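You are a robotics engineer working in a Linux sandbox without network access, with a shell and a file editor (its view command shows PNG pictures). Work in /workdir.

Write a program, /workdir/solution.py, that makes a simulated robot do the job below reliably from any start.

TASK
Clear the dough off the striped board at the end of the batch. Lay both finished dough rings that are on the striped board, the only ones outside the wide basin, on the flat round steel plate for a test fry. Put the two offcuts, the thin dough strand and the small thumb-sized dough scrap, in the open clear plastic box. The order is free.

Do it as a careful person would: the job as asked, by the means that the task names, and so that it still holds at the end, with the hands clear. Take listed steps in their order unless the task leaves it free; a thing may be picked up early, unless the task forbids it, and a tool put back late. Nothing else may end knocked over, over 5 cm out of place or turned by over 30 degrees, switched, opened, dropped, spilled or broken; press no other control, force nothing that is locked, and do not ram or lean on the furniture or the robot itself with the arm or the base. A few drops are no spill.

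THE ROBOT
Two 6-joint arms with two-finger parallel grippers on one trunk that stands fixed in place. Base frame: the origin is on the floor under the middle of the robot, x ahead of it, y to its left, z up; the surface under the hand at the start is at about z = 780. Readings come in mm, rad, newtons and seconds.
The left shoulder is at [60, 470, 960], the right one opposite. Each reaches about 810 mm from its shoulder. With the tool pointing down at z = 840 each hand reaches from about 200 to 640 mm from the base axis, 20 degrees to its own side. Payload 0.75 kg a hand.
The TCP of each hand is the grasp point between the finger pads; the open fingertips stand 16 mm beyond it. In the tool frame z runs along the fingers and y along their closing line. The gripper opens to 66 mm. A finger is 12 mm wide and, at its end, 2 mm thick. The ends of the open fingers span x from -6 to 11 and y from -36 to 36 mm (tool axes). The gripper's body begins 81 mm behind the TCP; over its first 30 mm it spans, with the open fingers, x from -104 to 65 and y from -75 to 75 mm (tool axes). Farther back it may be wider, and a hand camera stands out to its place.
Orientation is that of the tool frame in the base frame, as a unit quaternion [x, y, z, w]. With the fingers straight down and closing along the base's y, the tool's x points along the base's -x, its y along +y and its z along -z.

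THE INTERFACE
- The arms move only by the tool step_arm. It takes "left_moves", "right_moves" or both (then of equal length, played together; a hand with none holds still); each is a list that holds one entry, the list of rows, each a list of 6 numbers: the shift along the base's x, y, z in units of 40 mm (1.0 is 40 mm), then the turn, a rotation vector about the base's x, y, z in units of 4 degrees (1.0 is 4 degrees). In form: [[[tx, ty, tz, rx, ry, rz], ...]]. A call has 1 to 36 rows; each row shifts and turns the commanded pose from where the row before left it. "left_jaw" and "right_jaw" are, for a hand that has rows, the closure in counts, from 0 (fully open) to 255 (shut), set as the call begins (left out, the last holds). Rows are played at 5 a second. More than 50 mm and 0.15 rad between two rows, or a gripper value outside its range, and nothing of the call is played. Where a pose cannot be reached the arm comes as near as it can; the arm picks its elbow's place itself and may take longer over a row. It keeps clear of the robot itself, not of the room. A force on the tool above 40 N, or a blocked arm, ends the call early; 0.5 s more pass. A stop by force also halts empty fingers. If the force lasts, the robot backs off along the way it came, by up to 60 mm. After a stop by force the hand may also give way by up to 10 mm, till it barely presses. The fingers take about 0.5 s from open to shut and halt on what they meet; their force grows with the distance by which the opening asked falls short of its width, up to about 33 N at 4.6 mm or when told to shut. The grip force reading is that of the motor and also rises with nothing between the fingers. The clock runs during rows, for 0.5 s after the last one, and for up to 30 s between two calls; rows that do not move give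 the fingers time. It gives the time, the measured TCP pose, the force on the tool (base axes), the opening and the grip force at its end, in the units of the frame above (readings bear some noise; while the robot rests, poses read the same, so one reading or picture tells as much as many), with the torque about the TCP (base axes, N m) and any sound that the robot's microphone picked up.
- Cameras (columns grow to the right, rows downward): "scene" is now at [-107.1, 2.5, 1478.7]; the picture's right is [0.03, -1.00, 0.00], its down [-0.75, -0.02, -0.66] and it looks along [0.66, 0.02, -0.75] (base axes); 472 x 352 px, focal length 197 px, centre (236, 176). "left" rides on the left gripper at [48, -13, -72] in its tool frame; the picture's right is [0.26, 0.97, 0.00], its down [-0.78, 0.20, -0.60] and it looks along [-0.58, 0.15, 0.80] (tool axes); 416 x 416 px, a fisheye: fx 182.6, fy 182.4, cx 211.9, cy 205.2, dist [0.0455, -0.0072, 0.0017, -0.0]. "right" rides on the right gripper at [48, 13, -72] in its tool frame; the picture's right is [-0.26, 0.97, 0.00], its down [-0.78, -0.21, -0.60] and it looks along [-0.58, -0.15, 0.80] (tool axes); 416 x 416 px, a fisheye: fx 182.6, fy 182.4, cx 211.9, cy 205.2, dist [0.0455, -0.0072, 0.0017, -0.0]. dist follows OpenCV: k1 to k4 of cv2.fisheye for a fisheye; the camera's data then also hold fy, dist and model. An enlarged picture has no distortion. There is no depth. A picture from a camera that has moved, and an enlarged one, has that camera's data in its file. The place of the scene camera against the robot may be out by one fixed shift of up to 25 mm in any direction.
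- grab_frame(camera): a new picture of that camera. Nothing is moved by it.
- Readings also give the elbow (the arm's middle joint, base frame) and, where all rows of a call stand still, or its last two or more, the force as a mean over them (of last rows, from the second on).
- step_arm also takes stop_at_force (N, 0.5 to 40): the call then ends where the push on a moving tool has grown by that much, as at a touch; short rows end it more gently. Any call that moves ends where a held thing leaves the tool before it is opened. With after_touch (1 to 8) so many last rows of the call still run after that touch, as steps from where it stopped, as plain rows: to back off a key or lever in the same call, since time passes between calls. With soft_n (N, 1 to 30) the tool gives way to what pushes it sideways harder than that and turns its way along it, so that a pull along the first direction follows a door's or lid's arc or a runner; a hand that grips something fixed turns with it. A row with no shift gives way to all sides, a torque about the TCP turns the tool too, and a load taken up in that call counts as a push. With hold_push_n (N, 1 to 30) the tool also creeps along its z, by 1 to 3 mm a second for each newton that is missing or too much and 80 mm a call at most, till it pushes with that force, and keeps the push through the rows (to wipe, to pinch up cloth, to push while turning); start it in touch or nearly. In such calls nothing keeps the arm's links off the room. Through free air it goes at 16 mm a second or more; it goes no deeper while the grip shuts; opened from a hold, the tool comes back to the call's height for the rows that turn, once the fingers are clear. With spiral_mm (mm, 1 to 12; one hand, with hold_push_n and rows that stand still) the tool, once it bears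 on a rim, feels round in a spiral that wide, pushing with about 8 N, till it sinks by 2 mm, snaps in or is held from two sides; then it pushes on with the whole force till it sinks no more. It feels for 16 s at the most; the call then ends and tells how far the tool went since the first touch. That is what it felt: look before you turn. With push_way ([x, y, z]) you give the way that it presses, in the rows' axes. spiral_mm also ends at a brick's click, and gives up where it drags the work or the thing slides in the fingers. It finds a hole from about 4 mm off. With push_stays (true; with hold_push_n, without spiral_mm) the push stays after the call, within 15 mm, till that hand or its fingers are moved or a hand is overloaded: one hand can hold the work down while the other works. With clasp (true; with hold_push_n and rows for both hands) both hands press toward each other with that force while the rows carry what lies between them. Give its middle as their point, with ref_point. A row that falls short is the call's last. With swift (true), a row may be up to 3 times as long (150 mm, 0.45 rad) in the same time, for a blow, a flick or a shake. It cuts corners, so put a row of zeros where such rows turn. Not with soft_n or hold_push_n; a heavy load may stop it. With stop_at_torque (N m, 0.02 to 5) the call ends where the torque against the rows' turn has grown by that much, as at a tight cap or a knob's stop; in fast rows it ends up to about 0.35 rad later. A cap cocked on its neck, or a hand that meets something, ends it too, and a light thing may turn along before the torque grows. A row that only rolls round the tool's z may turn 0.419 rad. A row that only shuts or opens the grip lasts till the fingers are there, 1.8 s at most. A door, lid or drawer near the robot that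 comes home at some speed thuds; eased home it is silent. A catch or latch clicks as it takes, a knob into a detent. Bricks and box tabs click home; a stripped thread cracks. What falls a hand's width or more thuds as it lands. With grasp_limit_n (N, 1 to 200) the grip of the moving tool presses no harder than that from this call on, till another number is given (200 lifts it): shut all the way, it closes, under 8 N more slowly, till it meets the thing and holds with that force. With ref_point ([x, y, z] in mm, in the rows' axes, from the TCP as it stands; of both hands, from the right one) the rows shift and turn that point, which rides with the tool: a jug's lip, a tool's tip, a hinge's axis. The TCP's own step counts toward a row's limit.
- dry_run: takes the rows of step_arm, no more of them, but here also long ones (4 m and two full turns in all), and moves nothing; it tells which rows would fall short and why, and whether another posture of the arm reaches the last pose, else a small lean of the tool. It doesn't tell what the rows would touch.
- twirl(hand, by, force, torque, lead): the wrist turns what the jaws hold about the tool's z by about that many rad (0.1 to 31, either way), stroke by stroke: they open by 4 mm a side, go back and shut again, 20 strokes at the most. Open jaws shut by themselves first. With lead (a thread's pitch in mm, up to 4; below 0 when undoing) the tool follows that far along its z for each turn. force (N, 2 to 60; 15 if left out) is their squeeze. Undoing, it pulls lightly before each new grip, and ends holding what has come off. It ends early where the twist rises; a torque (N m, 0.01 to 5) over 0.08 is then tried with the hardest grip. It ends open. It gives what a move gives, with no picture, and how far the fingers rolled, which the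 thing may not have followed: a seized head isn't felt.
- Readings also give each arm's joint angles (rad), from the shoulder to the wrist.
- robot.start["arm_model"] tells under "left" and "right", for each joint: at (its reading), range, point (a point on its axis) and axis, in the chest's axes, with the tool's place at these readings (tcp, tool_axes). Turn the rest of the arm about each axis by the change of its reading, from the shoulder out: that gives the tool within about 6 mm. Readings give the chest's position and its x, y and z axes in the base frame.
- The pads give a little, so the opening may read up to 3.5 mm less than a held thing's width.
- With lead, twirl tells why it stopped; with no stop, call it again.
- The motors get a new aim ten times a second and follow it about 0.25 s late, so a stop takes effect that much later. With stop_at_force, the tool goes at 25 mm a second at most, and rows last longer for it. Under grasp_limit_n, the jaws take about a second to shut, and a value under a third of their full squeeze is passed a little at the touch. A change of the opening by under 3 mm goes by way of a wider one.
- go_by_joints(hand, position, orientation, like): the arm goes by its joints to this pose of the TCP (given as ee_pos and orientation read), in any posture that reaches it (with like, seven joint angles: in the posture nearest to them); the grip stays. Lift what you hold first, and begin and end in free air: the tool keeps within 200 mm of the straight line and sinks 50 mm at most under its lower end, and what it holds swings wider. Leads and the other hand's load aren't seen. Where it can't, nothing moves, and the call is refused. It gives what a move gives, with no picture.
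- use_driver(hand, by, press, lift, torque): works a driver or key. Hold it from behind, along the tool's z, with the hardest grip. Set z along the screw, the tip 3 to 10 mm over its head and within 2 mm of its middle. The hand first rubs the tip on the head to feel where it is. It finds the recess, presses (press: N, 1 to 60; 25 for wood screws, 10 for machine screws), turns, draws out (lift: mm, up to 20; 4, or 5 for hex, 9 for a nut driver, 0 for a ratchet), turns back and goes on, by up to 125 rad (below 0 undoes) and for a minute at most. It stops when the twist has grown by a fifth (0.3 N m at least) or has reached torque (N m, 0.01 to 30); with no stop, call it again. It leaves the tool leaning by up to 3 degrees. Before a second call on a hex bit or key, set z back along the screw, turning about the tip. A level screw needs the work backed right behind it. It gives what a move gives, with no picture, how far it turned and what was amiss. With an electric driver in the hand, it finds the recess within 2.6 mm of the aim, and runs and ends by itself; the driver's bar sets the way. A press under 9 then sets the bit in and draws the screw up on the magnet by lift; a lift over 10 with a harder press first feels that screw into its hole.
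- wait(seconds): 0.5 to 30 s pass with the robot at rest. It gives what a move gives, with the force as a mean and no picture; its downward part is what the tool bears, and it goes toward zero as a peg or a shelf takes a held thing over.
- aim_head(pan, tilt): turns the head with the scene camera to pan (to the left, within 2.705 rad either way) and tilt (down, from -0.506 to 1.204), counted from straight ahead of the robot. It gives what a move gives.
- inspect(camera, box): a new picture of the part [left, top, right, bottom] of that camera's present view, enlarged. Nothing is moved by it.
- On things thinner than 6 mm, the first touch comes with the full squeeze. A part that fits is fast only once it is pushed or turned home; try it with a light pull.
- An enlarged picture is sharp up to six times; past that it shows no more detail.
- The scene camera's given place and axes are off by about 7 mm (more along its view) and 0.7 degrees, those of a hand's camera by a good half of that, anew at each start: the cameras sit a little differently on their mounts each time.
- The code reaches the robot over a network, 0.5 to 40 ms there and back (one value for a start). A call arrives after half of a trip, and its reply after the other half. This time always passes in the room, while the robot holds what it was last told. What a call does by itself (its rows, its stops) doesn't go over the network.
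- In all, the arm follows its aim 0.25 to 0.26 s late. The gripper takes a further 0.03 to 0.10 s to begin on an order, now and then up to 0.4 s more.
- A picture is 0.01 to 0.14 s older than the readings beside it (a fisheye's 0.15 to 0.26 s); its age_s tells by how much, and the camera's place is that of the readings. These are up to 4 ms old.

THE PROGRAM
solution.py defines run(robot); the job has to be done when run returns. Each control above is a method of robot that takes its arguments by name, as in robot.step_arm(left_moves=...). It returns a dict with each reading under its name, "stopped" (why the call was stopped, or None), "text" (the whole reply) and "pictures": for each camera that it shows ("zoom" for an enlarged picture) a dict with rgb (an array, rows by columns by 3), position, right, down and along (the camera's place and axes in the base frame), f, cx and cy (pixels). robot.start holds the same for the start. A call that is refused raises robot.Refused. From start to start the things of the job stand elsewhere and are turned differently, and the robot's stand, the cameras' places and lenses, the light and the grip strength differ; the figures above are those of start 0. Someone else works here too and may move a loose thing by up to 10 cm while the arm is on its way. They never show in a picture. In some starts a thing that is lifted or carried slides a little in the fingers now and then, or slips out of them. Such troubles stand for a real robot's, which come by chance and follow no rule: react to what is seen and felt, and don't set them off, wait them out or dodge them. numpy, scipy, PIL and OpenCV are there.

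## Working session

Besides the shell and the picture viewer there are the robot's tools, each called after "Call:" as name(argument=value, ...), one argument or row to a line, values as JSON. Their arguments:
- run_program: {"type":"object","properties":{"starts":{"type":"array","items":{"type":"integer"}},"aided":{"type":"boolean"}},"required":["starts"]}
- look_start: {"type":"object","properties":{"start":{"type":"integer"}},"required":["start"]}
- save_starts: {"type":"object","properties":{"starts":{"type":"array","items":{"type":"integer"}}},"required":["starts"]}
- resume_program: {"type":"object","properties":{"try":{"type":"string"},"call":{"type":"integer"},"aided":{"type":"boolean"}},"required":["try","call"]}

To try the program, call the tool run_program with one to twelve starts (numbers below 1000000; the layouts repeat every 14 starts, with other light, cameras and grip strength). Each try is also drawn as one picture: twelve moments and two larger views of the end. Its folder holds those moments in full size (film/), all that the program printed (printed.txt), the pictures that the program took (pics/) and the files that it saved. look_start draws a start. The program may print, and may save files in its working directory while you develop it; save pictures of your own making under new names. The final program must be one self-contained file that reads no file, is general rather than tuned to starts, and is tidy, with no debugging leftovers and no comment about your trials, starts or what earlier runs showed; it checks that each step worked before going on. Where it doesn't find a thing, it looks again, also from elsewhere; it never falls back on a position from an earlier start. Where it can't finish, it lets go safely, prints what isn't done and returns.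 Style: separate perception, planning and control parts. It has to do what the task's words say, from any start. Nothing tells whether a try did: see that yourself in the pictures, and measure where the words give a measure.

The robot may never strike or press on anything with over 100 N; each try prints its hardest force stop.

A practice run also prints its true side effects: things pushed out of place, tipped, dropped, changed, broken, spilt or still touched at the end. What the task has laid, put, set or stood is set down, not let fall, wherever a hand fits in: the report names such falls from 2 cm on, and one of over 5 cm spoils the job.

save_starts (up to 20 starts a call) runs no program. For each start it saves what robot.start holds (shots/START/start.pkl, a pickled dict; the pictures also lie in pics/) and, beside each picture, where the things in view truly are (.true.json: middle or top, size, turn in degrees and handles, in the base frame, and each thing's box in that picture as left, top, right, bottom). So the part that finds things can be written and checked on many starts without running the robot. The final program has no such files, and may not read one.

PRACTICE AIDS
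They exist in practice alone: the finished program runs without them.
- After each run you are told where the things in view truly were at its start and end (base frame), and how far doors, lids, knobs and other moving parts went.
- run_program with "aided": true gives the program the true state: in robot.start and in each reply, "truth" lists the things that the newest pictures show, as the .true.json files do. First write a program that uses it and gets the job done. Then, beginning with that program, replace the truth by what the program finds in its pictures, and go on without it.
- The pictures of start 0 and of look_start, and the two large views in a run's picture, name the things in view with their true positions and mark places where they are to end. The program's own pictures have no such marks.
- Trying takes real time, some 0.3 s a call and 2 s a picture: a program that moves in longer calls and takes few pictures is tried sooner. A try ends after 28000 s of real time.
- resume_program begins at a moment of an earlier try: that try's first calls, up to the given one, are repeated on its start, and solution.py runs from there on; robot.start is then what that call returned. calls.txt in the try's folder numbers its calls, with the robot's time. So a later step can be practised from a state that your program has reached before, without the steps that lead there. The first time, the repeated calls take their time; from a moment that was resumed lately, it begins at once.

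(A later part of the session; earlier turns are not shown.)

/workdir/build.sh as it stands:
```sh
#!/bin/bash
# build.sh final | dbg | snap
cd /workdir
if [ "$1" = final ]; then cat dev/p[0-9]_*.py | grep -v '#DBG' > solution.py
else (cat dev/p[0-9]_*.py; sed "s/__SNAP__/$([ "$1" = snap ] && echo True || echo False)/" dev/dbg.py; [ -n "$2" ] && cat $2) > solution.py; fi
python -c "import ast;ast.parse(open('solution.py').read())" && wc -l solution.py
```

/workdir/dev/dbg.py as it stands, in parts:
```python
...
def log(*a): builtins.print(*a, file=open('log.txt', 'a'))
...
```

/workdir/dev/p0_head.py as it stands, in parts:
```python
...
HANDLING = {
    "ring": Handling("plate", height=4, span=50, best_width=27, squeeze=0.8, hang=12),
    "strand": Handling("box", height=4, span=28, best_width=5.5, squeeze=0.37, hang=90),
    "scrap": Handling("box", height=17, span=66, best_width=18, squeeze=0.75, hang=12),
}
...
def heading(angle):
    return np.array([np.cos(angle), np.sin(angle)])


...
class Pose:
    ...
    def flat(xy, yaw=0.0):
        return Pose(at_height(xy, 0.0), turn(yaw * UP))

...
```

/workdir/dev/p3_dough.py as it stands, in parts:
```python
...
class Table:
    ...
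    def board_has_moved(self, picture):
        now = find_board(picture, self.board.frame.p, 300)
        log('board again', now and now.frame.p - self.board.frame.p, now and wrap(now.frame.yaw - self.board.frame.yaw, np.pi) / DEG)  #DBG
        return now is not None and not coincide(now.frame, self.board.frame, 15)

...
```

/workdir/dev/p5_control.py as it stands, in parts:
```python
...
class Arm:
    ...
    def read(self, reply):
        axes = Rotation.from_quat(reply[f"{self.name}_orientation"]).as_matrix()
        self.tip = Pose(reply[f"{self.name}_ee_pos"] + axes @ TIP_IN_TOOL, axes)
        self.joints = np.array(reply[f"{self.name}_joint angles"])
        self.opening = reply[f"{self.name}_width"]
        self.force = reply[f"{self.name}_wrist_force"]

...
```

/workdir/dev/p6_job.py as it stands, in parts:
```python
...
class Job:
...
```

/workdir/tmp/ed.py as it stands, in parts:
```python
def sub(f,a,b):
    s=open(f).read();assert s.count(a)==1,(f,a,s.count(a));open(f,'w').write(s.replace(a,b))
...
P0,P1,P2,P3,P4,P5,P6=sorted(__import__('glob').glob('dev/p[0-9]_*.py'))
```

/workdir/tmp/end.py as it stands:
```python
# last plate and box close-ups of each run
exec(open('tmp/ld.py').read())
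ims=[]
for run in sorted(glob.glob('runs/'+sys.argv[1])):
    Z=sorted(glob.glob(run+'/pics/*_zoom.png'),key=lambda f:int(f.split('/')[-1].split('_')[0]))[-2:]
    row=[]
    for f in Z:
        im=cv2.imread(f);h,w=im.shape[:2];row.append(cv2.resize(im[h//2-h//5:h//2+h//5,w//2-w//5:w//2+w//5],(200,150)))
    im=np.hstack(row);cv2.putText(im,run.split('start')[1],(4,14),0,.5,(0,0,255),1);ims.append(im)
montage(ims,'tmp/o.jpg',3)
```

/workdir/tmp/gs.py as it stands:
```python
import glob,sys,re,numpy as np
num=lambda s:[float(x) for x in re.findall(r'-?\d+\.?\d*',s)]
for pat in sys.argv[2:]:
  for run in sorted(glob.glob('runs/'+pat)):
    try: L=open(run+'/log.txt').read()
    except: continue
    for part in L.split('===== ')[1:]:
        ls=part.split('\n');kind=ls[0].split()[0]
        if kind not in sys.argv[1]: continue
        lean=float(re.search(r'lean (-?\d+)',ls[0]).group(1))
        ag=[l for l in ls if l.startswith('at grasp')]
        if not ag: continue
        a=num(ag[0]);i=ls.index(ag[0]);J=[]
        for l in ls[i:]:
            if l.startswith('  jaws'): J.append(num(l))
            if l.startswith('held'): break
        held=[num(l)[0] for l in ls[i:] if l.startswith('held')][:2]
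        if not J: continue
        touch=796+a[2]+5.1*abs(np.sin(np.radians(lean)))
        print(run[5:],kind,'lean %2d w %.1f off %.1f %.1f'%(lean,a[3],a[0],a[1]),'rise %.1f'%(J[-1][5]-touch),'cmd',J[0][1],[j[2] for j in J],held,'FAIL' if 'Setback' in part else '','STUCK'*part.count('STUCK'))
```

```bash
cd /workdir && cat dev/p5_control.py
```

```text
# ======================================================================================
# Control
# ======================================================================================

# Friction holds each joint until its aim is this far ahead; gravity pulls it back by the sag.
JOINT_SLACK = np.array([0.15, 1.15, 0.0, 0.5, 0.0, 0.25, 0.15]) * DEG
JOINT_SAG = np.array([0.0, -0.7, 0.0, 0.0, 0.0, 0.0, 0.0]) * DEG
ROW_UNITS = np.repeat([40.0, 4 * DEG], 3)
STILL = [0.0] * 6
TRAVEL_Z = BOX_RIM_Z + 70
FINGERTIP_VIEW = [140, 105, 290, 255]
DOUGH_TRACE = 0.01
GENTLE_GRIP, FULL_GRIP = 7, 200
HAND_DOUBT = np.array([15, 15, 10, 4 * DEG, 4 * DEG, 4 * DEG])
HEAD_DOUBT = np.array([15, 15, 15, 0.7 * DEG, 0.7 * DEG, 4 * DEG])


class Setback(Exception):
    """A step did not work out."""


class Arm:
    """Moves a tip through poses as the robot reads them, leading the joints by their friction."""

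    def __init__(self, robot, name):
        self.robot, self.name = robot, name
        self.model = {key: np.array(value) for key, value in robot.start["arm_model"][name].items()}
        self.slack = np.zeros(7)
        self.read(robot.start)

    def read(self, reply):
        axes = Rotation.from_quat(reply[f"{self.name}_orientation"]).as_matrix()
        self.tip = Pose(reply[f"{self.name}_ee_pos"] + axes @ TIP_IN_TOOL, axes)
        self.joints = np.array(reply[f"{self.name}_joint angles"])
        self.opening = reply[f"{self.name}_width"]
        self.force = reply[f"{self.name}_wrist_force"]

    def jacobian(self, joints):
        link, points, axes = ORIGIN, [], []
        for point, axis, change in zip(self.model["point"], self.model["axis"], joints - self.model["at"]):
            points.append(link.to_world(point))
            axes.append(link.R @ axis)
            rotation = turn(change * axis)
            link = link @ Pose(point - rotation @ point, rotation)
        return np.c_[np.cross(axes, link.to_world(self.model["tcp"]) - points), axes].T

    @staticmethod
    def tool_step(start, goal):
        return np.r_[goal.to_world(-TIP_IN_TOOL) - start.to_world(-TIP_IN_TOOL), turn_vector(goal.R @ start.R.T)]

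    def rows_along(self, path):
        joints, jacobian = self.joints, self.jacobian(self.joints)
        for start, goal in zip(path, path[1:]):
            step = self.tool_step(start, goal)
            lead = jacobian @ (self.slack + JOINT_SAG)
            change = np.linalg.pinv(jacobian) @ step
            change = np.linalg.pinv(self.jacobian(joints + change / 2)) @ step
            self.slack = np.clip(self.slack + 5 * change, -JOINT_SLACK, JOINT_SLACK)
            joints = joints + change
            jacobian = self.jacobian(joints)
            yield ((step + jacobian @ (self.slack + JOINT_SAG) - lead) / ROW_UNITS).tolist()

    def play(self, rows, opening=None, **options):
        """Gives the reason if the robot stopped early, else None."""
        if opening is not None:
            options[f"{self.name}_jaw"] = round(255 * max(1 - opening / FULL_OPENING, 0))
        for first in range(0, len(rows), 36):
            reply = self.robot.step_arm(**{f"{self.name}_moves": [rows[first:first + 36]]}, **options)
            self.read(reply)
            if reply["stopped"]:
                self.slack = -JOINT_SAG
                return reply["stopped"]
        return None

    def move(self, goal, step, opening, pause, reach):
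        path = straight_path(self.name, self.tip, goal, step, reach)
        stopped = self.play(list(self.rows_along([self.tip] + path)) + [STILL] * pause, opening)  #DBG
        log('  mv', self.name[0], len(path), path[-1].p, 'err', self.tip.p - path[-1].p, turn_vector(self.tip.R @ path[-1].R.T) / DEG, 'sl', self.slack[[1, 3]] / DEG, 'F', self.force, 'w', self.opening)  #DBG
        return stopped  #DBG
        return self.play(list(self.rows_along([self.tip] + path)) + [STILL] * pause, opening)


class Hand:
    """A hand with its camera. Poses are in the head camera's map, which the readings miss by
    shift and twist; the twist swings round with the arm."""

    def __init__(self, robot, name):
        self.robot, self.name = robot, name
        self.arm = Arm(robot, name)
        self.forget_pose()
        self.tint = Tint()
        camera = Picture(robot.start["pictures"][name], self.tint).pose
        self.mount = self.given_mount = self.arm.tip.inverse() @ camera
        self.rest = upright(name, np.array([270.0, 320.0 * SIDE[name], TABLE_Z + 305]))
        self.calibrated = False

    def forget_pose(self):
        self.shift, self.twist = np.zeros(3), np.zeros(3)

    def swing(self, pose):
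        return turn(bearing(self.name, pose.p) * UP)

    @property
    def tip(self):
        return self.arm.tip.moved(self.shift, self.swing(self.arm.tip) @ self.twist)

    def move(self, goal, step=18.0, opening=None, pause=1):
        """Go to a pose, and on past stops that are false alarms: soft dough that yields in the
        fingers can read as lost, and friction in a stretched arm can read as a force in free air."""
        rising = goal.p[2] > self.tip.p[2]
        goal, reach = goal.moved(-self.shift), np.inf
        goal = goal.moved(0, -self.swing(goal) @ self.twist)
        for _ in range(10):
            stopped = self.arm.move(goal, step, opening, pause, reach)
            if not stopped:
                return
            if "left the tool" in stopped:
                if not self.holds_dough():
                    break
                continue
            step, reach = min(step, 8.0), min(reach, stretch(self.name, self.arm.tip)) - 15
            if reach < 535 or not (rising or self.tip.p[2] > BOX_RIM_Z + 15):
                break
        raise Setback(f"the {self.name} arm {stopped}")

    def set_jaws(self, opening, forces=(FULL_GRIP,) * 3):
        for force in forces:
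            self.arm.play([STILL] * 4, opening, grasp_limit_n=force)
            log('  jaws', force, round(opening, 1), self.arm.opening, self.tip.p, self.arm.force)  #DBG
            if abs(self.arm.opening - opening) < 1:
                break

    def grip(self, opening):
        """Shut slowly: jaws that overshoot and come back leave the dough dented and loose."""
        self.set_jaws(opening, (GENTLE_GRIP, GENTLE_GRIP, 2 * GENTLE_GRIP, FULL_GRIP))

    def rise_to(self, z, step=18.0):
        for _ in range(2):
            if self.tip.p[2] < z - 5:
                self.move(Pose(at_height(self.tip.p, z), self.tip.R), step)

    def park(self):
        self.rise_to(TRAVEL_Z)
        if length(self.arm.tip.p - self.rest.point) > 30:
            self.move(self.rest.pose().moved(self.shift))

    def touch_down(self, stance):
        """Sink in short steps until the surface holds the fingers back, then ease the pressure."""
        self.move(stance.pose(6), step=5.0, pause=0)
        held_back = 0.0
        for _ in range(20):
            aim = self.tip.moved(-2 * UP)
            self.move(aim, pause=0)
            held_back = max(held_back + self.tip.p[2] - aim.p[2], 0)
            height = self.tip.p[2] - stance.pose().p[2]
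            pressing = held_back > (1.2 if self.arm.force[2] > 10 else 4)
            log('  touch %.1f %.1f' % (height, held_back))  #DBG
            if pressing and height < 5 or height < -18 or self.arm.force[2] > 20:
                break
        if height > 9:
            raise Setback("the fingers met something above the surface")
        self.arm.play([[0, 0, float(held_back / ROW_UNITS[2]), 0, 0, 0]])

    def lift_off(self, clearance):
        """Take the load off fingers that touch, and rise on till they are that far clear."""
        touching = self.tip.p[2]
        for _ in range(10):
            self.move(self.tip.moved((0.8 + clearance / 3) * UP), pause=0)
            log('  lift %.1f' % (self.tip.p[2] - touching))  #DBG
            if not clearance or self.tip.p[2] > touching + clearance:
                break

    def let_go(self, stance):
        """Open just above a stance, and leave once no dough clings to a finger."""
        def dab():
            self.touch_down(stance)
            for opening in (grip + 7, grip + 28):
                self.set_jaws(opening)

        def flick():
            self.rise_to(low + 42, step=6.0)
            for opening in (grip + 1, 45):
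                self.set_jaws(opening)

        low, grip = self.tip.p[2], self.arm.opening
        for remedy in (dab, flick) * 4 + (None,):
            self.set_jaws(grip + 18)
            self.rise_to(low + 34, step=6.0)
            clean = self.is_rid_of_dough(stance.point[2])
            if clean or not remedy:
                break
            log('STUCK')  #DBG
            self.set_jaws(grip + 18)
            remedy()
        self.rise_to(low + 75, step=10.0)
        if not clean:
            raise Setback(f"dough clings to the {self.name} hand")

    def calibrate(self):
        """Measure where the camera sits against the fingertips, till two views agree."""
        self.tint = Picture(self.robot.grab_frame(camera=self.name)["pictures"][self.name]).tint
        mounts = []
        for opening, roll in ((40, 70), (34, 45), (40, 15), (34, -15), (40, -45), (34, -70)):
            pose = self.rest.pose().moved(0, SIDE[self.name] * roll * DEG * UP)
            self.move(pose, opening=opening, pause=4)
            found = locate_camera_on_hand(self.fingertip_picture(), self.arm.opening)
            log('calib', self.name, found and found.p - self.mount.p, found and turn_vector(found.R @ self.mount.R.T) / DEG)  #DBG
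            if found is None:
                continue
            mounts.append(np.r_[found.p - self.mount.p, turn_vector(found.R @ self.mount.R.T)])
            agreeing = [other for other in mounts if length(other - mounts[-1]) < 2.5]
            if len(agreeing) > 1:
                mounts = agreeing
                break
        if mounts:
            self.mount = self.mount.moved(*np.split(np.median(mounts, axis=0), 2))
        self.calibrated = True

    def fingertip_picture(self):
        """A close-up of the fingertips, posed from the tip."""
        self.robot.tag = 'hold'  #DBG
        data = self.robot.inspect(camera=self.name, box=FINGERTIP_VIEW)["pictures"]["zoom"]
        self.robot.tag = None  #DBG
        picture = Picture(data, self.tint)
        askance = (self.arm.tip @ self.given_mount).R.T @ picture.pose.R
        return picture.seen_from(Pose(self.mount.p, self.mount.R @ askance))

    def holds_dough(self):
        dough = self.fingertip_picture().sample(fingertip_patches(self.arm.opening)).dough()
        log('held area', dough.sum() / 4)  #DBG
        return dough.mean() > DOUGH_TRACE

    def is_rid_of_dough(self, floor):
        """Dough that only lies on the floor below the fingers stays there when they open wider."""
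        picture, patches = self.fingertip_picture(), fingertip_patches(self.arm.opening)
        clinging = picture.sample(patches).dough()
        if clinging.mean() > DOUGH_TRACE:
            below = picture.seen_from(self.tip @ picture.pose).point(picture.pixel(patches), floor + 2)
            self.set_jaws(self.arm.opening + 16)
            picture = self.fingertip_picture()
            staying = picture.seen_from(self.tip @ picture.pose).sample(below).dough()
            log('cling', clinging.sum() / 4, (clinging & ~ndimage.binary_dilation(staying, iterations=2)).sum() / 4)  #DBG
            clinging &= ~ndimage.binary_dilation(staying, iterations=2)
        return clinging.mean() <= DOUGH_TRACE

    def look(self):
        """A picture posed in the map, without the fingers."""
        data = self.robot.grab_frame(camera=self.name)["pictures"][self.name]
        picture = Picture(data, self.tint).seen_from(self.mount)
        for side in (-1, 1):
            for body in finger_bodies(side, self.arm.opening):
                picture.hide(body)
        return picture.seen_from(self.tip @ self.mount)

    def locate(self, picture, board):
        """Correct the hand's pose and its picture's by the board; tells whether that worked."""
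        if board.distance(self.tip.p) > 25:
            return False
        camera = align_with_board(picture, board, HAND_DOUBT)
        if camera is None:
            log('locate failed')  #DBG
            return False
        picture.pose, tip = camera, camera @ self.mount.inverse()
        self.shift = tip.p - self.arm.tip.p
        self.twist = turn_vector(tip.R @ self.arm.tip.R.T) @ self.swing(self.arm.tip)
        log('locate', tip.p, 'shift', self.shift, 'twist', self.twist / DEG, 'level %.1f' % (tip.R[2, 1] / DEG))  #DBG
        return True


class Head:
    """The head camera, whose view defines the map; the board's shape corrects its height and tilt."""

    def __init__(self, robot):
        self.robot = robot
        self.aims = itertools.cycle([(0.0, 0.9), (-0.3, 0.95), (0.3, 0.95), (0.0, 0.7)])
        self.correction, self.view = ORIGIN, None
        self.turn_elsewhere()

    def turn_elsewhere(self):
        pan, tilt = next(self.aims)
        self.robot.aim_head(pan=pan, tilt=tilt)

    def corrected(self, picture):
        return picture.seen_from(self.correction @ picture.pose)

    def look(self):
        self.view = self.corrected(Picture(self.robot.grab_frame(camera="scene")["pictures"]["scene"]))
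        return self.view

    def close_up(self, point, half_angle=0.25):
        half = half_angle * self.view.focal[0] * self.view.size / self.view.size[0]
        middle = np.clip(self.view.pixel(at_height(point, BOARD_Z)), half, self.view.size - half)
        reply = self.robot.inspect(camera="scene", box=[int(v) for v in np.r_[middle - half, middle + half]])
        return self.corrected(Picture(reply["pictures"]["zoom"], self.view.tint))

    def map_table(self):
        """The board, plate and box with a close-up of the board, or None if one is not seen."""
        everywhere, self.correction = ([420, 0], [400, 700]), ORIGIN
        rough = find_board(self.look(), *everywhere)
        if rough is None:
            return None
        picture = self.close_up(rough.frame.p)
        camera = align_with_board(picture, rough, HEAD_DOUBT)
        if camera is None:
            return None
        frame = picture.pose @ camera.inverse() @ rough.frame
        board = Board(Pose.flat(frame.to_world(BOARD_Z * UP), frame.yaw))
        self.correction = board.frame @ frame.inverse()
        self.rise = BOARD_Z - frame.to_world(BOARD_Z * UP)[2]  #DBG
        picture, self.view = self.corrected(picture), self.corrected(self.view)
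        board.stripes = read_stripes(picture, board)
        plate, box = find_plate(self.view, *everywhere), find_box(self.view, *everywhere)
        return (Table(board, plate, box), picture) if plate and box else None
```

```bash
cd /workdir && cat dev/p6_job.py dev/dbg.py; cat tmp/sum.sh tmp/ed.py tmp/mkres.py
```

```text
# ======================================================================================
# The job
# ======================================================================================

ROUNDS = 24
TRIES_PER_PIECE = 8
LOWERING_STAGES = {"plate": (PLATE_RIM_Z + 2, PLATE_FLOOR_Z + 12),
                   "box": (BOX_RIM_Z + 9, BOX_RIM_Z - 10, BOX_FLOOR_Z + 16)}


class Job:
    def __init__(self, robot):
        self.robot, self.head = robot, Head(robot)
        self.hands = [Hand(robot, name) for name in SIDE]
        self.table, self.dough, self.missing = None, [], list(HANDLING)
        self.last_look = []     # the dough that a hand saw at the goal as it left
        self.tries = 0          # with the present piece
        self.failed = []        # the stances of grasps that did not hold
        self.doubted = []       # pieces that a closer look did not show
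        self.given_up = []      # kinds that were nowhere to be found, or would not be held

    def park(self):
        for hand in self.hands:
            hand.park()

    def map_table(self):
        """Find the board, the plate and the box; gives a close-up of each."""
        for _ in range(6):
            found = self.head.map_table()
            if found:
                self.table, picture = found
                log('TABLE', self.table.board.frame.p[:2], self.table.plate.p[:2], self.table.box.p[:2], round(self.table.box.yaw / DEG), 'rise %.1f' % self.head.rise)  #DBG
                return [picture] + [self.head.close_up(frame.p, 0.21) for frame in (self.table.plate, self.table.box)]
            log('map failed')  #DBG
            self.head.turn_elsewhere()
        raise Setback("the board, the plate or the box is not to be seen")

    def search(self):
        """Further pictures: close-ups of the table all round, then each hand's views from above."""
        board, plate, box = self.table.board.frame.p, self.table.plate.p, self.table.box.p
        for offset in itertools.product((-160, 60), (-250, 50, 350), [0]):
            yield self.head.close_up(board + offset)
        places = (board, (board + box) / 2, box, (box + plate) / 2, plate, (plate + board) / 2)
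        for hand in self.hands:
            for place in (place for place in places if SIDE[hand.name] * place[1] > -30):
                hand.move(upright(hand.name, place).at(TRAVEL_Z + 15), opening=FULL_OPENING)
                picture = hand.look()
                hand.locate(picture, self.table.board)
                yield picture
            hand.park()

    def survey(self):
        """Map the table and take stock; gives the next piece to move, or None."""
        self.park()
        for hand in self.hands:
            if not hand.calibrated:
                hand.calibrate()
        views = [find_dough(picture, self.table) for picture in self.map_table()] + [self.last_look]
        self.last_look, further, missing_before = [], self.search(), self.missing
        while True:
            self.dough, self.missing = sum(views, []), missing_kinds(views, missing_before)
            kind = next((kind for kind in self.missing if kind not in self.given_up), None)
            piece = kind and next_piece(self.dough, kind, self.missing, self.doubted)
            if piece or not kind:
                log('VIEWS', [[(p.kind, p.support, len(p.points), int(p.whole), p.centre[:2].round().astype(int).tolist()) for p in v] for v in views], self.missing)  #DBG
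                self.park()
                return piece
            picture = next(further, None)
            if picture:
                views.append(find_dough(picture, self.table))
            else:
                self.given_up.append(kind)

    def transfer(self, piece):
        self.tries += 1
        if self.tries > TRIES_PER_PIECE:
            self.tries, self.given_up = 0, self.given_up + [piece.kind]
            raise Setback(f"too many tries with the {piece.kind}")
        options = [(hand, self.plan_grasp(hand, piece)) for hand in self.hands]
        options = [option for option in options if option[1]]
        if not options:
            raise Setback(f"the {piece.kind} is out of reach")
        hand, grasp = min(options, key=lambda option: option[1].cost)
        grasp = self.approach(hand, piece, grasp)
        if self.table.board_has_moved(self.head.look()):
            hand.forget_pose()
            raise Setback("the board has been moved")
        self.failed.append(grasp.stance)
        hand.touch_down(grasp.stance)
        log('at grasp', hand.tip.p - grasp.stance.pose().p, 'width %.1f' % grasp.width); snap(self, hand, 'down')  #DBG
        if piece.kind != "strand":  # pinched thin, it would creep under a lifted finger and cling
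            hand.lift_off(clearance=0.0)
        hand.grip(HANDLING[piece.kind].closure(grasp.width))
        try:
            self.deliver(hand, piece, grasp)
        except (Setback, self.robot.Refused):
            self.put_back(hand, piece, grasp)
            raise
        self.tries, self.failed = 0, []

    def plan_grasp(self, hand, piece):
        return plan_grasp(hand.name, hand.shift, piece, self.table, self.dough, self.failed)

    def approach(self, hand, piece, grasp):
        """Bring the open fingers just above the piece, by sight; gives the grasp as last seen."""
        log('=====', piece.kind, hand.name, grasp.stance.point, 'yaw %.0f lean %.0f w %.1f' % (grasp.stance.yaw / DEG, grasp.stance.lean / DEG, grasp.width))  #DBG
        board = self.table.board
        for point in (board.nearest(grasp.stance.point), at_height(board.frame.p, BOARD_Z)):
            hand.move(replace(grasp.stance, point=point).at(TRAVEL_Z), opening=max(grasp.opening, 36))
            if hand.locate(hand.look(), board):
                break
        else:
            raise Setback(f"the {hand.name} hand does not see the board where it was")
        grasp = self.plan_grasp(hand, piece) or grasp
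        if length((hand.tip.p - grasp.stance.point)[:2]) > 40 or piece.support != "board":
            hand.move(grasp.stance.at(TRAVEL_Z))
        return self.descend(hand, piece, grasp)

    def descend(self, hand, piece, grasp):
        """Go down in stages, fitting the grasp to each new view. A piece that the hand's camera
        does not show is only believed once the head has seen it there again."""
        expected, believed = piece, any(map(piece.is_at, self.doubted))
        lowest = HANDLING[piece.kind].height + 12
        for lift in (lowest + 35, lowest + 10, lowest, lowest, lowest):
            hand.move(grasp.stance.pose(lift), step=12.0, opening=grasp.opening)
            picture = hand.look()
            hand.locate(picture, self.table.board)
            seen = same_piece(piece, find_dough(picture, self.table))
            fitted = seen and refit_grasp(grasp, seen)
            if fitted:
                log('seen', fitted.stance.point - grasp.stance.point, 'width %.1f' % fitted.width, len(seen.points))  #DBG
                piece, grasp = seen, fitted
            elif not believed:
                self.doubted.append(expected)
                raise Setback(f"the {piece.kind} is not where it was seen")
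            if lift == lowest and length((hand.tip.p - grasp.stance.pose().p)[:2]) < 3:
                break
        return grasp

    def plan_place(self, hand, piece, grasp):
        if piece.kind == "ring":
            return plan_on_plate(hand.name, hand.shift, grasp.stance.lean, self.table, self.dough)
        return plan_in_box(hand.name, self.table, self.dough)

    def follow_goal(self, hand, goal):
        """Find the plate or the box anew, near where it last stood."""
        find, before = find_plate if goal == "plate" else find_box, getattr(self.table, goal)
        now = find(self.head.look(), before.p, 280) or find(hand.look(), before.p, 280)
        if now is None:
            raise Setback(f"the {goal} is not to be seen")
        log('MOVED', goal, now.p - before.p)  #DBG
        self.table = replace(self.table, **{goal: now})
        self.dough = [replace(other, points=other.points + now.p - before.p)
                      for other in self.dough if other.support == goal]

    def carry(self, hand, piece, stance):
        """Lift the piece and bring it above a stance."""
        above = stance.at(carrying_height(hand.tip.p, stance.point, self.table, piece.kind))
        hand.rise_to(above.p[2], step=10.0)
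        snap(None, hand, 'carry')  #DBG
        if hand.holds_dough():
            hand.move(above, step=12.0)
            snap(None, hand, 'carry')  #DBG
            if hand.holds_dough():
                return
        raise Setback(f"the {piece.kind} is not in the fingers")

    def lower(self, hand, goal, stance):
        """Go down in stages, and back up if the goal is moved; tells whether the hand arrived."""
        top = hand.tip.p[2]
        for z in LOWERING_STAGES[goal]:
            if self.table.goal_has_moved(self.head.look(), goal):
                hand.rise_to(top, step=10.0)
                return False
            hand.move(stance.at(z), step=8.0, pause=0)
        if goal == "plate":
            hand.touch_down(stance)
            hand.lift_off(clearance=1.5)
        else:
            hand.move(stance.pose(4), step=5.0, pause=0)
        return True

    def deliver(self, hand, piece, grasp):
        goal = HANDLING[piece.kind].goal
        for _ in range(4):
            stance = self.plan_place(hand, piece, grasp)
            self.carry(hand, piece, stance)
            if self.lower(hand, goal, stance):
                break
            self.follow_goal(hand, goal)
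        else:
            raise Setback(f"the {goal} does not stay in place")
        snap(None, hand, 'set')  #DBG
        hand.let_go(stance)
        snap(None, hand, 'left')  #DBG
        self.last_look = [other for other in find_dough(hand.look(), self.table) if other.support == goal]

    def put_back(self, hand, piece, grasp):
        """After a setback, let go low over the place of the grasp if any dough may be in the fingers."""
        if hand.arm.opening > grasp.width + 3:
            return
        if length((hand.tip.p - grasp.stance.point)[:2]) > 30:
            if not hand.holds_dough():
                return
            self.carry(hand, piece, grasp.stance)
        hand.move(grasp.stance.pose(HANDLING[piece.kind].height + 5), step=6.0)
        hand.let_go(grasp.stance)


def run(robot):
    job = Job(robot)
    for rounds_left in reversed(range(ROUNDS)):
        try:
            piece = job.survey()
            if piece is None or not rounds_left:
                break
            job.transfer(piece)
        except (Setback, robot.Refused) as reason:
            print(f"Setback: {reason}")
    for kind in job.missing:
        print(f"Not done: a dough {kind} is not seen at the {HANDLING[kind].goal}.")


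import pickle, builtins, time
np.set_printoptions(precision=1, suppress=True, linewidth=250)
SNAP = __SNAP__
REC = []
def log(*a): builtins.print(*a, file=open('log.txt', 'a'))
def print(*a): builtins.print(*a); log('PRINT', *a)
class Recorder:
    def __init__(s, robot): s.r = robot; s.start = robot.start; s.Refused = robot.Refused; s.tag = None; s.seen = {}; s.keep('start', {}, robot.start)
    def keep(s, name, kw, r):
        q = dict(r); q['pictures'] = {k: {a: b for a, b in v.items() if a != 'rgb'} for k, v in (r.get('pictures') or {}).items()}
        REC.append(dict(name=name, kw=kw, reply=q, tag=s.tag))
        for t in r.get('truth') or []:
            if 'centre' in t and t['name'] in ('steel plate', 'food box', 'striped board') and q['pictures']:
                old = s.seen.get(t['name']); s.seen[t['name']] = t['centre']
                if old and length(np.array(old) - t['centre']) > 12: log('MOVED', t['name'], old, t['centre'])
        if q['pictures']: log('  pic', len(REC) - 1, list(q['pictures']), s.tag or '')
        odd = [l for l in r.get('text', '').split('\n') if any(w in l for w in ('reach', 'heard', 'sound', 'stopped', 'thud'))]
        if odd and name != 'start': log('ODD', len(REC) - 1, odd)
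    def __getattr__(s, name):
        def call(**kw):
            r = getattr(s.r, name)(**kw); s.keep(name, kw, r); return r
        return call
def snap(job, hand, tag):
    if not SNAP: return
    hand.robot.tag = tag
    r = hand.robot.inspect(camera=hand.name, box=[140, 120, 290, 270])
    hand.robot.tag = None
    for t in r.get('truth') or []:
        if t['name'].startswith('dough') and 'corners' in t and length((np.array(t['centre']) - hand.tip.p)[:2]) < 50:
            c = np.array(t['corners']); log('TRUTH', tag, t['name'], t['centre'], 'top', t['top_z'], 'sides', length(c - np.roll(c, 1, 0)), 'z', c[:, 2], 'tip', hand.tip.p)
real_run = run
def run(robot):
    t = time.process_time()
    try: real_run(Recorder(robot))
    finally: pickle.dump(REC, open('rec.pkl', 'wb')); log('cpu', time.process_time() - t)
cd /workdir
grep -E 'STUCK|MOVED|failed|thud|reach' runs/$1*/log.txt | cut -c6-120 | uniq -c
for k in 'box score' 'plate score' 'board score' share; do grep -h "$k" runs/$1*/log.txt | sort | head -3 | xargs; done
python - $1 <<'P'
import glob,re,sys,numpy as np
for key in ('again','board again'):
    V=[[float(x) for x in re.findall(r'-?\d+\.?\d*(?:e[-+]\d+)?',l)] or [99]*4 for f in glob.glob('runs/%s*/log.txt'%sys.argv[1]) for l in open(f) if l.startswith(key)]
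    V=np.array(V);print(key,len(V),np.sort(np.hypot(V[:,0],V[:,1]))[-5:].round(1),np.sort(abs(V[:,3]))[-3:].round(1))
P
python tmp/gs.py ring,strand,scrap "$1*" | grep -E 'FAIL|STUCK' | cut -c1-140
python tmp/end.py "$1*"
def sub(f,a,b):
    s=open(f).read();assert s.count(a)==1,(f,a,s.count(a));open(f,'w').write(s.replace(a,b))
def between(f,a,z,b):
    s=open(f).read();i=s.index(a);j=s.index(z,i) if z else len(s);open(f,'w').write(s[:i]+b+s[j:])
P0,P1,P2,P3,P4,P5,P6=sorted(__import__('glob').glob('dev/p[0-9]_*.py'))
# mkres.py RUN BODYFILE -> builds solution.py for a resume; body defines trial(robot)
import sys,pickle,glob,os
R=pickle.load(open(sorted(glob.glob('runs/'+sys.argv[1]))[-1]+'/rec.pkl','rb'))
open('tmp/extra.py','w').write('''
MODEL=%r
def run(robot):
    st=dict(robot.wait(seconds=0.5)); st['arm_model']=MODEL
    st['pictures']={c:robot.grab_frame(camera=c)['pictures'][c] for c in SIDE}
    rr=Recorder(robot); rr.start=st
    try: trial(rr)
    finally: pickle.dump(REC, open('rec.pkl', 'wb'))
'''%(R[0]['reply']['arm_model'],)+open(sys.argv[2]).read())
os.system('./build.sh dbg tmp/extra.py')
```

```bash
cd /workdir && python - <<'E'
exec(open('tmp/ed.py').read())
sub(P3,"self.board.frame, 15)","self.board.frame, 25)")
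E
cat > tmp/fake.py <<'E'
_deliver = Job.deliver
_k = [0]
def deliver(self, hand, piece, grasp):
    goal = HANDLING[piece.kind].goal
    f = getattr(self.table, goal)
    _k[0] += 1
    off = 75 * heading(_k[0] * 2.1 + self.table.board.frame.p[1])
    self.table = replace(self.table, **{goal: Pose.flat(f.p[:2] + off, f.yaw + 0.3)})
    log('FAKE', goal, off)
    _deliver(self, hand, piece, grasp)
Job.deliver = deliver
E
./build.sh dbg tmp/fake.py; grep -n -E "=====|at grasp|jaws|PRINT|held area" runs/051_start312/log.txt | sed -n 1,60p | cut -c1-150
```

```text
1535 solution.py
28:===== ring left [507.5  52.2 796. ] yaw -53 lean 16 w 24.2
60:at grasp [-1.5  0.9  0.3] width 22.6
63:  jaws 7 18.1 18.0 [504.1  51.1 797.5] [4.5, -3.8, 4.0]
66:held area 162.25
69:held area 139.25
93:  jaws 200 36.0 36.0 [323.  218.7 789.1] [1.5, -1.8, -8.2]
110:===== ring left [427.7  51.7 796. ] yaw -49 lean 2 w 25.4
142:at grasp [0.2 0.7 1.4] width 24.9
145:  jaws 7 19.9 19.7 [425.9  53.1 797.6] [-9.0, 9.7, 0.4]
148:held area 176.5
151:held area 161.75
175:  jaws 200 37.7 37.7 [376.4 210.4 790.4] [2.7, -0.8, -7.3]
192:===== strand right [487.9 -92.1 796. ] yaw -9 lean 8 w 5.6
233:at grasp [0.9 1.  0.3] width 5.3
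234:  jaws 7 2.0 0.3 [491.5 -92.2 797.1] [10.0, 8.5, 7.1]
235:  jaws 7 2.0 0.3 [491.5 -92.2 797.1] [8.6, 9.3, 7.0]
236:  jaws 14 2.0 0.3 [491.5 -92.2 797.1] [8.0, 7.3, 6.5]
237:  jaws 200 2.0 0.3 [491.5 -92.2 797.2] [7.2, 6.9, 6.5]
240:held area 31.5
243:held area 32.0
254:  jaws 200 18.9 19.1 [ 263.7 -183.   786.8] [2.2, 1.8, 4.4]
257:  jaws 200 35.1 35.1 [ 266.5 -179.   825.4] [2.7, 1.5, -8.7]
274:===== scrap right [ 442.4 -178.1  796. ] yaw 57 lean 0 w 27.9
306:at grasp [-0.3  1.3  0.7] width 22.0
310:  jaws 7 16.5 20.0 [ 440.2 -175.   796.7] [-0.1, -0.8, -0.7]
311:  jaws 7 16.5 16.5 [ 440.1 -174.7  796.7] [-2.2, 0.3, -0.4]
314:held area 20.0
317:held area 0.0
319:held area 0.0
320:PRINT Setback: the scrap is not in the fingers
333:===== scrap right [ 441.4 -172.9  796. ] yaw 88 lean 0 w 27.8
367:at grasp [ 0.6  0.8 -0.3] width 19.9
370:  jaws 7 14.9 15.1 [ 441.1 -172.1  795.6] [0.7, 0.8, 2.7]
373:held area 12.25
376:held area 0.0
378:held area 0.0
379:PRINT Setback: the scrap is not in the fingers
392:===== scrap right [ 428.7 -167.6  796. ] yaw 79 lean 0 w 28.0
424:at grasp [1.1 0.1 3. ] width 21.5
427:  jaws 7 16.1 16.2 [ 425.8 -164.8  798.9] [-4.6, -2.2, 1.1]
430:held area 362.25
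433:held area 346.25
444:  jaws 200 33.9 33.9 [ 252.6 -153.1  786.8] [-1.2, -2.2, 5.6]
447:  jaws 200 49.9 49.9 [ 254.8 -149.   826.2] [2.6, 4.2, -8.0]
```

Call:
run_program(
  starts=[0,2,11],
)

```text
start 0: the program ran to its end; ended at 274 s after 243 calls; force stops 0; side effects: none; picture: runs/052_start0/film.png
truly, at the start (base frame, mm): steel plate top [400.0, 120.0, 784.0], turned -90.0 degrees; dough ring middle [480.0, -40.0, 798.0]; food box middle [318.0, -309.0, 810.0], turned 50.0 degrees; dough scrap middle [498.0, -271.0, 804.0]; steel plate middle [400.0, 120.0, 792.0], turned -90.0 degrees; striped board middle [540.0, -157.0, 788.0], turned -90.0 degrees
truly, at the end (base frame, mm): steel plate top [400.0, 119.0, 784.0], turned -90.0 degrees; dough strand middle [306.0, -324.0, 788.0]; food box middle [319.0, -308.0, 810.0], turned 50.0 degrees; dough scrap middle [331.0, -300.0, 792.0]; pail handle middle [536.0, 452.0, 982.0], turned to -0.0 degrees (shut 0.0, open 200.0); pail lid middle [600.0, 370.0, 1048.0], turned -90.0 degrees; bottle cap middle [340.0, 650.0, 1028.0], turned -90.0 degrees; white pail middle [600.0, 370.0, 916.0], turned -90.0 degrees; steel plate middle [400.0, 119.0, 792.0], turned -90.0 degrees; green water bottle middle [340.0, 650.0, 907.0], turned -90.0 degrees; striped board middle [540.0, -156.0, 788.0], turned -90.0 degrees; lid middle [400.0, -620.0, 798.0], turned -90.0 degrees
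truly, parts that move: pail handle turns from 0 (shut) to 200 (open) degrees: -0 at the start, -0 to -0 on the way, -0 at the end; hanging ring turns from -1 (shut) to 100 (open) degrees: -0.4 at the start, -0.4 to -0.4 on the way, -0.4 at the end
Setback: the ring is not where it was seen

start 2: the program ran to its end; ended at 273 s after 256 calls; force stops 0; side effects: none; picture: runs/052_start2/film.png
truly, at the start (base frame, mm): steel plate top [400.0, 120.0, 784.0], turned -90.0 degrees; dough ring middle [480.0, -40.0, 798.0]; dough strand middle [541.0, -190.0, 798.0]; food box middle [327.0, -130.0, 810.0], turned -96.0 degrees; dough scrap middle [498.0, -271.0, 804.0]; striped board middle [540.0, -157.0, 788.0], turned -90.0 degrees; steel plate middle [400.0, 120.0, 792.0], turned -90.0 degrees; pail lid middle [601.0, 369.0, 1048.0], turned -90.0 degrees
truly, at the end (base frame, mm): dough ring middle [392.0, 91.0, 786.0]; steel plate top [399.0, 118.0, 784.0], turned -90.0 degrees; dough ring middle [391.0, 90.0, 790.0]; dough strand middle [327.0, -149.0, 787.0]; food box middle [327.0, -130.0, 810.0], turned -96.0 degrees; dough scrap middle [330.0, -117.0, 792.0]; pail handle middle [536.0, 452.0, 982.0], turned to -0.0 degrees (shut 0.0, open 200.0); pail lid middle [601.0, 369.0, 1048.0], turned -90.0 degrees; bottle cap middle [340.0, 650.0, 1028.0], turned -90.0 degrees; white pail middle [601.0, 369.0, 916.0], turned -90.0 degrees; steel plate middle [399.0, 118.0, 792.0], turned -90.0 degrees; green water bottle middle [340.0, 650.0, 907.0], turned -90.0 degrees; striped board middle [540.0, -156.0, 788.0], turned -90.0 degrees; lid middle [400.0, -620.0, 798.0], turned -90.0 degrees
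truly, parts that move: pail handle turns from 0 (shut) to 200 (open) degrees: -0 at the start, -0 to -0 on the way, -0 at the end; hanging ring turns from -1 (shut) to 100 (open) degrees: -0.4 at the start, -0.4 to -0.4 on the way, -0.4 at the end
Setback: the ring is not in the fingers

start 11: the program ran to its end; ended at 387 s after 334 calls; force stops 0; side effects: none; picture: runs/052_start11/film.png
truly, at the start (base frame, mm): dough ring middle [560.0, 10.0, 798.0]; steel plate top [400.0, 170.0, 784.0], turned -90.0 degrees; dough ring middle [480.0, 10.0, 798.0]; dough strand middle [541.0, -140.0, 798.0]; food box middle [319.0, -33.0, 810.0], turned -174.0 degrees; dough scrap middle [498.0, -221.0, 804.0]; pail lid middle [600.0, 420.0, 1048.0], turned -90.0 degrees; pail handle middle [536.0, 502.0, 982.0], turned to -0.0 degrees (shut 0.0, open 200.0); steel plate middle [400.0, 170.0, 792.0], turned -90.0 degrees; white pail middle [600.0, 420.0, 916.0], turned -90.0 degrees; striped board middle [540.0, -107.0, 788.0], turned -90.0 degrees; hanging ring middle [537.0, 55.0, 785.0], turned to -0.4 degrees (shut -1.0, open 100.0); small steel dish middle [774.0, 300.0, 869.0], turned -90.0 degrees; small steel tin lid middle [773.0, 305.0, 846.0], turned -90.0 degrees; bottle cap middle [340.0, 700.0, 1028.0], turned -90.0 degrees; small steel tin middle [773.0, 305.0, 815.0], turned -90.0 degrees
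truly, at the end (base frame, mm): dough ring middle [381.0, 178.0, 786.0]; steel plate top [400.0, 170.0, 784.0], turned -90.0 degrees; dough ring middle [370.0, 177.0, 789.0]; dough strand middle [305.0, -39.0, 788.0]; food box middle [319.0, -33.0, 810.0], turned -174.0 degrees; dough scrap middle [310.0, -46.0, 796.0]; pail handle middle [536.0, 502.0, 982.0], turned to -0.0 degrees (shut 0.0, open 200.0); pail lid middle [600.0, 420.0, 1048.0], turned -90.0 degrees; steel plate middle [400.0, 170.0, 792.0], turned -90.0 degrees; white pail middle [600.0, 420.0, 916.0], turned -90.0 degrees; lid middle [400.0, -570.0, 798.0], turned -90.0 degrees; green water bottle middle [340.0, 700.0, 907.0], turned -90.0 degrees
truly, parts that move: pail handle turns from 0 (shut) to 200 (open) degrees: -0 at the start, -0 to -0 on the way, -0 at the end; hanging ring turns from -1 (shut) to 100 (open) degrees: -0.4 at the start, -0.4 to -0.4 on the way, -0.4 at the end
Setback: the ring is not in the fingers
Setback: the ring is not in the fingers
Setback: the scrap is not in the fingers
Setback: the scrap is not in the fingers
```

```bash
cd /workdir && bash tmp/sum.sh 052; for s in 0 2 11; do echo "## $s"; grep -n -E "=====|FAKE|MOVED|at grasp|jaws 7|PRINT|held area|ODD|STUCK" runs/052_start$s/log.txt | cut -c1-110; done
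```

```text
      1 052_start0/log.txt:MOVED plate [ 29.1 -67.4   0. ]
      1 052_start0/log.txt:MOVED plate [37.1 63.9  0. ]
      1 052_start0/log.txt:MOVED box [-74.9   0.9   0. ]
      1 052_start0/log.txt:STUCK
      1 052_start0/log.txt:MOVED box [ 38.6 -65.6   0. ]
      1 052_start11/log.txt:MOVED plate [-48.7 -58.3   0. ]
      1 052_start11/log.txt:MOVED plate [-51.8 -55.2   0. ]
      1 052_start11/log.txt:MOVED box [ 67.2 -27.    0. ]
      1 052_start11/log.txt:MOVED box [ 58.8 -45.3   0. ]
      1 052_start2/log.txt:MOVED plate [-74.6  12.8   0. ]
      1 052_start2/log.txt:MOVED plate [ 10.4 -72.4   0. ]
      1 052_start2/log.txt:MOVED box [57.1 48.9  0. ]
      1 052_start2/log.txt:MOVED box [-71.3  20.2   0. ]
box score 0.59 box score 0.61 box score 0.65
plate score 0.66 plate score 0.66 plate score 0.67
board score 0.82 board score 0.82 board score 0.83
share 0.82 205 share 0.82 214 share 0.83 178
again 42 [75.2 75.7 75.7 75.9 76. ] [18.6 19.1 21.9]
board again 17 [4.  4.  4.1 6.2 6.2] [2.2 2.2 2.2]
052_start0 strand lean  4 w 6.2 off -1.9 -0.2 rise -0.1 cmd 2.3 [2.0] [76.0, 103.75]  STUCK
052_start11 ring lean 19 w 24.0 off 3.2 -0.2 rise 0.2 cmd 19.2 [9.0, 19.0] [0.0] FAIL 
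052_start11 ring lean 30 w 24.7 off -2.6 0.5 rise 2.0 cmd 19.8 [20.0] [0.0] FAIL 
052_start11 scrap lean  0 w 23.5 off 0.6 -0.0 rise 0.2 cmd 17.6 [17.8] [4.75] FAIL 
052_start11 scrap lean  0 w 25.5 off 0.5 -0.7 rise 0.0 cmd 19.1 [19.0] [0.0] FAIL 
052_start2 ring lean 25 w 23.5 off 0.0 0.7 rise 0.2 cmd 18.8 [16.8, 18.9] [0.0] FAIL 
## 0
28:===== ring right [553.4 -50.3 796. ] yaw 40 lean 24 w 23.2
64:at grasp [ 0.9  3.1 -0. ] width 23.3
67:  jaws 7 18.6 19.0 [556.2 -47.4 798.3] [-7.1, -8.2, 1.1]
68:FAKE plate [-31.8  67.9]
71:held area 132.25
74:held area 129.5
80:MOVED plate [ 29.1 -67.4   0. ]
82:held area 128.75
85:held area 119.25
132:===== ring right [473.8 -50.6 796. ] yaw 95 lean 21 w 23.5
141:PRINT Setback: the ring is not where it was seen
154:===== ring right [473.9 -50.6 796. ] yaw 95 lean 22 w 23.6
187:at grasp [ 0.2 -0.3  0.7] width 24.4
190:  jaws 7 19.5 19.7 [475.  -47.9 798.7] [-11.2, -8.1, 3.3]
191:FAKE plate [-40.  -63.4]
194:held area 152.0
197:held area 173.0
203:MOVED plate [37.1 63.9  0. ]
205:held area 171.5
208:held area 140.5
259:===== strand right [ 536.2 -194.1  796. ] yaw -10 lean 4 w 5.7
291:at grasp [-1.9 -0.2  0.3] width 6.2
292:  jaws 7 2.3 2.0 [ 533.8 -194.2  796.6] [9.8, 6.0, 7.1]
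293:FAKE box [75.  -0.9]
296:held area 76.0
299:held area 103.75
304:MOVED box [-74.9   0.9   0. ]
306:held area 109.0
309:held area 105.5
326:STUCK
357:===== scrap right [ 491.5 -279.5  796. ] yaw -36 lean 0 w 26.6
389:at grasp [-0.2  0.8  0.5] width 26.8
392:  jaws 7 20.1 20.4 [ 489.2 -280.7  796.4] [8.2, 2.6, 5.7]
393:FAKE box [-38.4  64.4]
394:ODD 214 ['stopped in row 3 (right hand): the held thing left the tool; the commanded pose is now the measu
397:held area 291.75
401:held area 332.75
404:held area 329.75
409:MOVED box [ 38.6 -65.6   0. ]
411:held area 329.75
414:held area 324.75
## 2
28:===== ring right [553.1 -48.8 796. ] yaw 51 lean 25 w 23.6
60:at grasp [0.  0.7 1.3] width 23.5
63:  jaws 7 18.8 16.8 [554.7 -45.1 799.7] [2.0, 0.6, 2.7]
64:  jaws 7 18.8 18.9 [554.3 -45.2 799.7] [-9.3, -9.0, 1.1]
65:FAKE plate [-51.7 -54.3]
69:held area 0.0
75:PRINT Setback: the ring is not in the fingers
88:===== ring right [553.2 -48.6 796. ] yaw 20 lean 29 w 21.5
124:at grasp [1.4 2.6 1.4] width 21.4
127:  jaws 7 17.1 17.2 [556.6 -45.2 799.7] [4.7, 4.8, 3.7]
128:FAKE plate [ 74.  -12.2]
131:held area 123.25
134:held area 111.75
140:MOVED plate [-74.6  12.8   0. ]
142:held area 122.5
145:held area 123.25
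196:===== ring right [473.7 -48.6 796. ] yaw 76 lean 23 w 24.1
228:at grasp [-0.4  0.4  1.3] width 23.5
231:  jaws 7 18.8 18.7 [471.7 -44.7 799.1] [-6.9, -5.9, 2.3]
232:FAKE plate [-13.4  73.8]
235:held area 150.0
238:held area 131.25
244:MOVED plate [ 10.4 -72.4   0. ]
246:held area 131.0
249:held area 144.0
295:===== strand right [ 531.3 -191.4  796. ] yaw -9 lean 3 w 5.6
327:at grasp [-0.5  0.7 -0.1] width 5.8
328:  jaws 7 2.1 1.8 [ 530.8 -191.3  796.1] [5.8, 3.8, 6.7]
329:FAKE box [-57.1 -48.7]
332:held area 141.0
335:held area 123.5
340:MOVED box [57.1 48.9  0. ]
342:held area 128.0
345:held area 134.5
376:===== scrap right [ 489.7 -277.   796. ] yaw -36 lean 0 w 26.9
408:at grasp [0.8 0.8 0.6] width 26.7
411:  jaws 7 20.1 21.1 [ 489.4 -279.4  796.5] [7.1, 1.4, 7.4]
412:  jaws 7 20.1 20.8 [ 489.3 -279.4  796.5] [6.9, 0.6, 8.2]
413:FAKE box [ 72.1 -20.6]
414:ODD 223 ['stopped in row 3 (right hand): the held thing left the tool; the commanded pose is now the measu
417:held area 329.25
421:held area 355.5
424:held area 352.5
429:MOVED box [-71.3  20.2   0. ]
431:held area 353.5
434:held area 344.25
## 11
28:===== ring left [559.1  24.3 796. ] yaw -32 lean 30 w 21.9
60:at grasp [-0.7  0.7 -0.1] width 22.0
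63:  jaws 7 17.6 17.4 [561.9  23.2 798.8] [-13.0, 11.6, 1.2]
64:FAKE plate [48.2 57.5]
67:held area 116.0
70:held area 109.0
76:MOVED plate [-48.7 -58.3   0. ]
78:held area 109.5
81:held area 97.0
126:===== ring left [480.4  24.  796. ] yaw -47 lean 19 w 24.2
160:at grasp [ 3.2 -0.2  1. ] width 24.0
163:  jaws 7 19.2 9.0 [483.2  23.9 798.9] [1.3, -3.0, 4.2]
164:  jaws 7 19.2 19.0 [483.3  23.9 798.9] [-1.2, 0.2, 3.8]
165:FAKE plate [-72.4  19.6]
168:held area 0.0
174:PRINT Setback: the ring is not in the fingers
187:===== ring left [481.8  24.9 796. ] yaw -97 lean 30 w 26.1
219:at grasp [-2.6  0.5  0.2] width 24.7
222:  jaws 7 19.8 20.0 [476.4  22.1 800.7] [-17.0, 15.4, 2.2]
223:FAKE plate [ 23.8 -71.1]
226:held area 0.0
235:PRINT Setback: the ring is not in the fingers
248:===== ring left [478.6  25.8 796. ] yaw -17 lean 21 w 18.9
284:at grasp [ 1.9 -0.7  1.8] width 17.7
287:  jaws 7 14.2 14.6 [482.2  29.1 799.6] [5.6, -9.9, 4.5]
288:FAKE plate [51.4 54.6]
291:held area 128.75
294:held area 116.0
300:MOVED plate [-51.8 -55.2   0. ]
302:held area 116.75
305:held area 116.25
346:===== strand right [ 535.9 -118.5  796. ] yaw -4 lean 14 w 5.4
378:at grasp [-0.1  1.1  0. ] width 5.6
379:  jaws 7 2.1 1.5 [ 537.  -118.3  797.2] [9.0, 7.8, 7.2]
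380:FAKE box [-70.4  25.8]
383:held area 82.0
386:held area 81.25
391:MOVED box [ 67.2 -27.    0. ]
393:held area 88.75
396:held area 100.5
424:===== scrap right [ 495.2 -205.5  796. ] yaw 51 lean 0 w 27.9
458:at grasp [ 0.6 -0.   0.2] width 23.5
461:  jaws 7 17.6 17.8 [ 495.5 -206.3  796.4] [-1.5, 1.1, 1.3]
462:FAKE box [ 13.3 -73.8]
465:held area 4.75
471:PRINT Setback: the scrap is not in the fingers
484:===== scrap right [ 497.6 -204.4  796. ] yaw 21 lean 0 w 28.5
518:at grasp [ 0.5 -0.7  0.5] width 25.5
521:  jaws 7 19.1 19.0 [ 497.2 -203.1  796.5] [14.0, 8.3, 5.2]
522:FAKE box [56.4 49.5]
525:held area 0.0
531:PRINT Setback: the scrap is not in the fingers
544:===== scrap right [ 497.9 -204.   796. ] yaw -9 lean 0 w 28.9
576:at grasp [-0.7  0.6  0.2] width 29.5
579:  jaws 7 22.1 21.8 [ 494.9 -204.1  796.6] [0.1, 1.0, 3.4]
580:FAKE box [-61.1  43.5]
583:held area 214.0
586:held area 197.5
591:MOVED box [ 58.8 -45.3   0. ]
593:held area 209.5
596:held area 210.5
```

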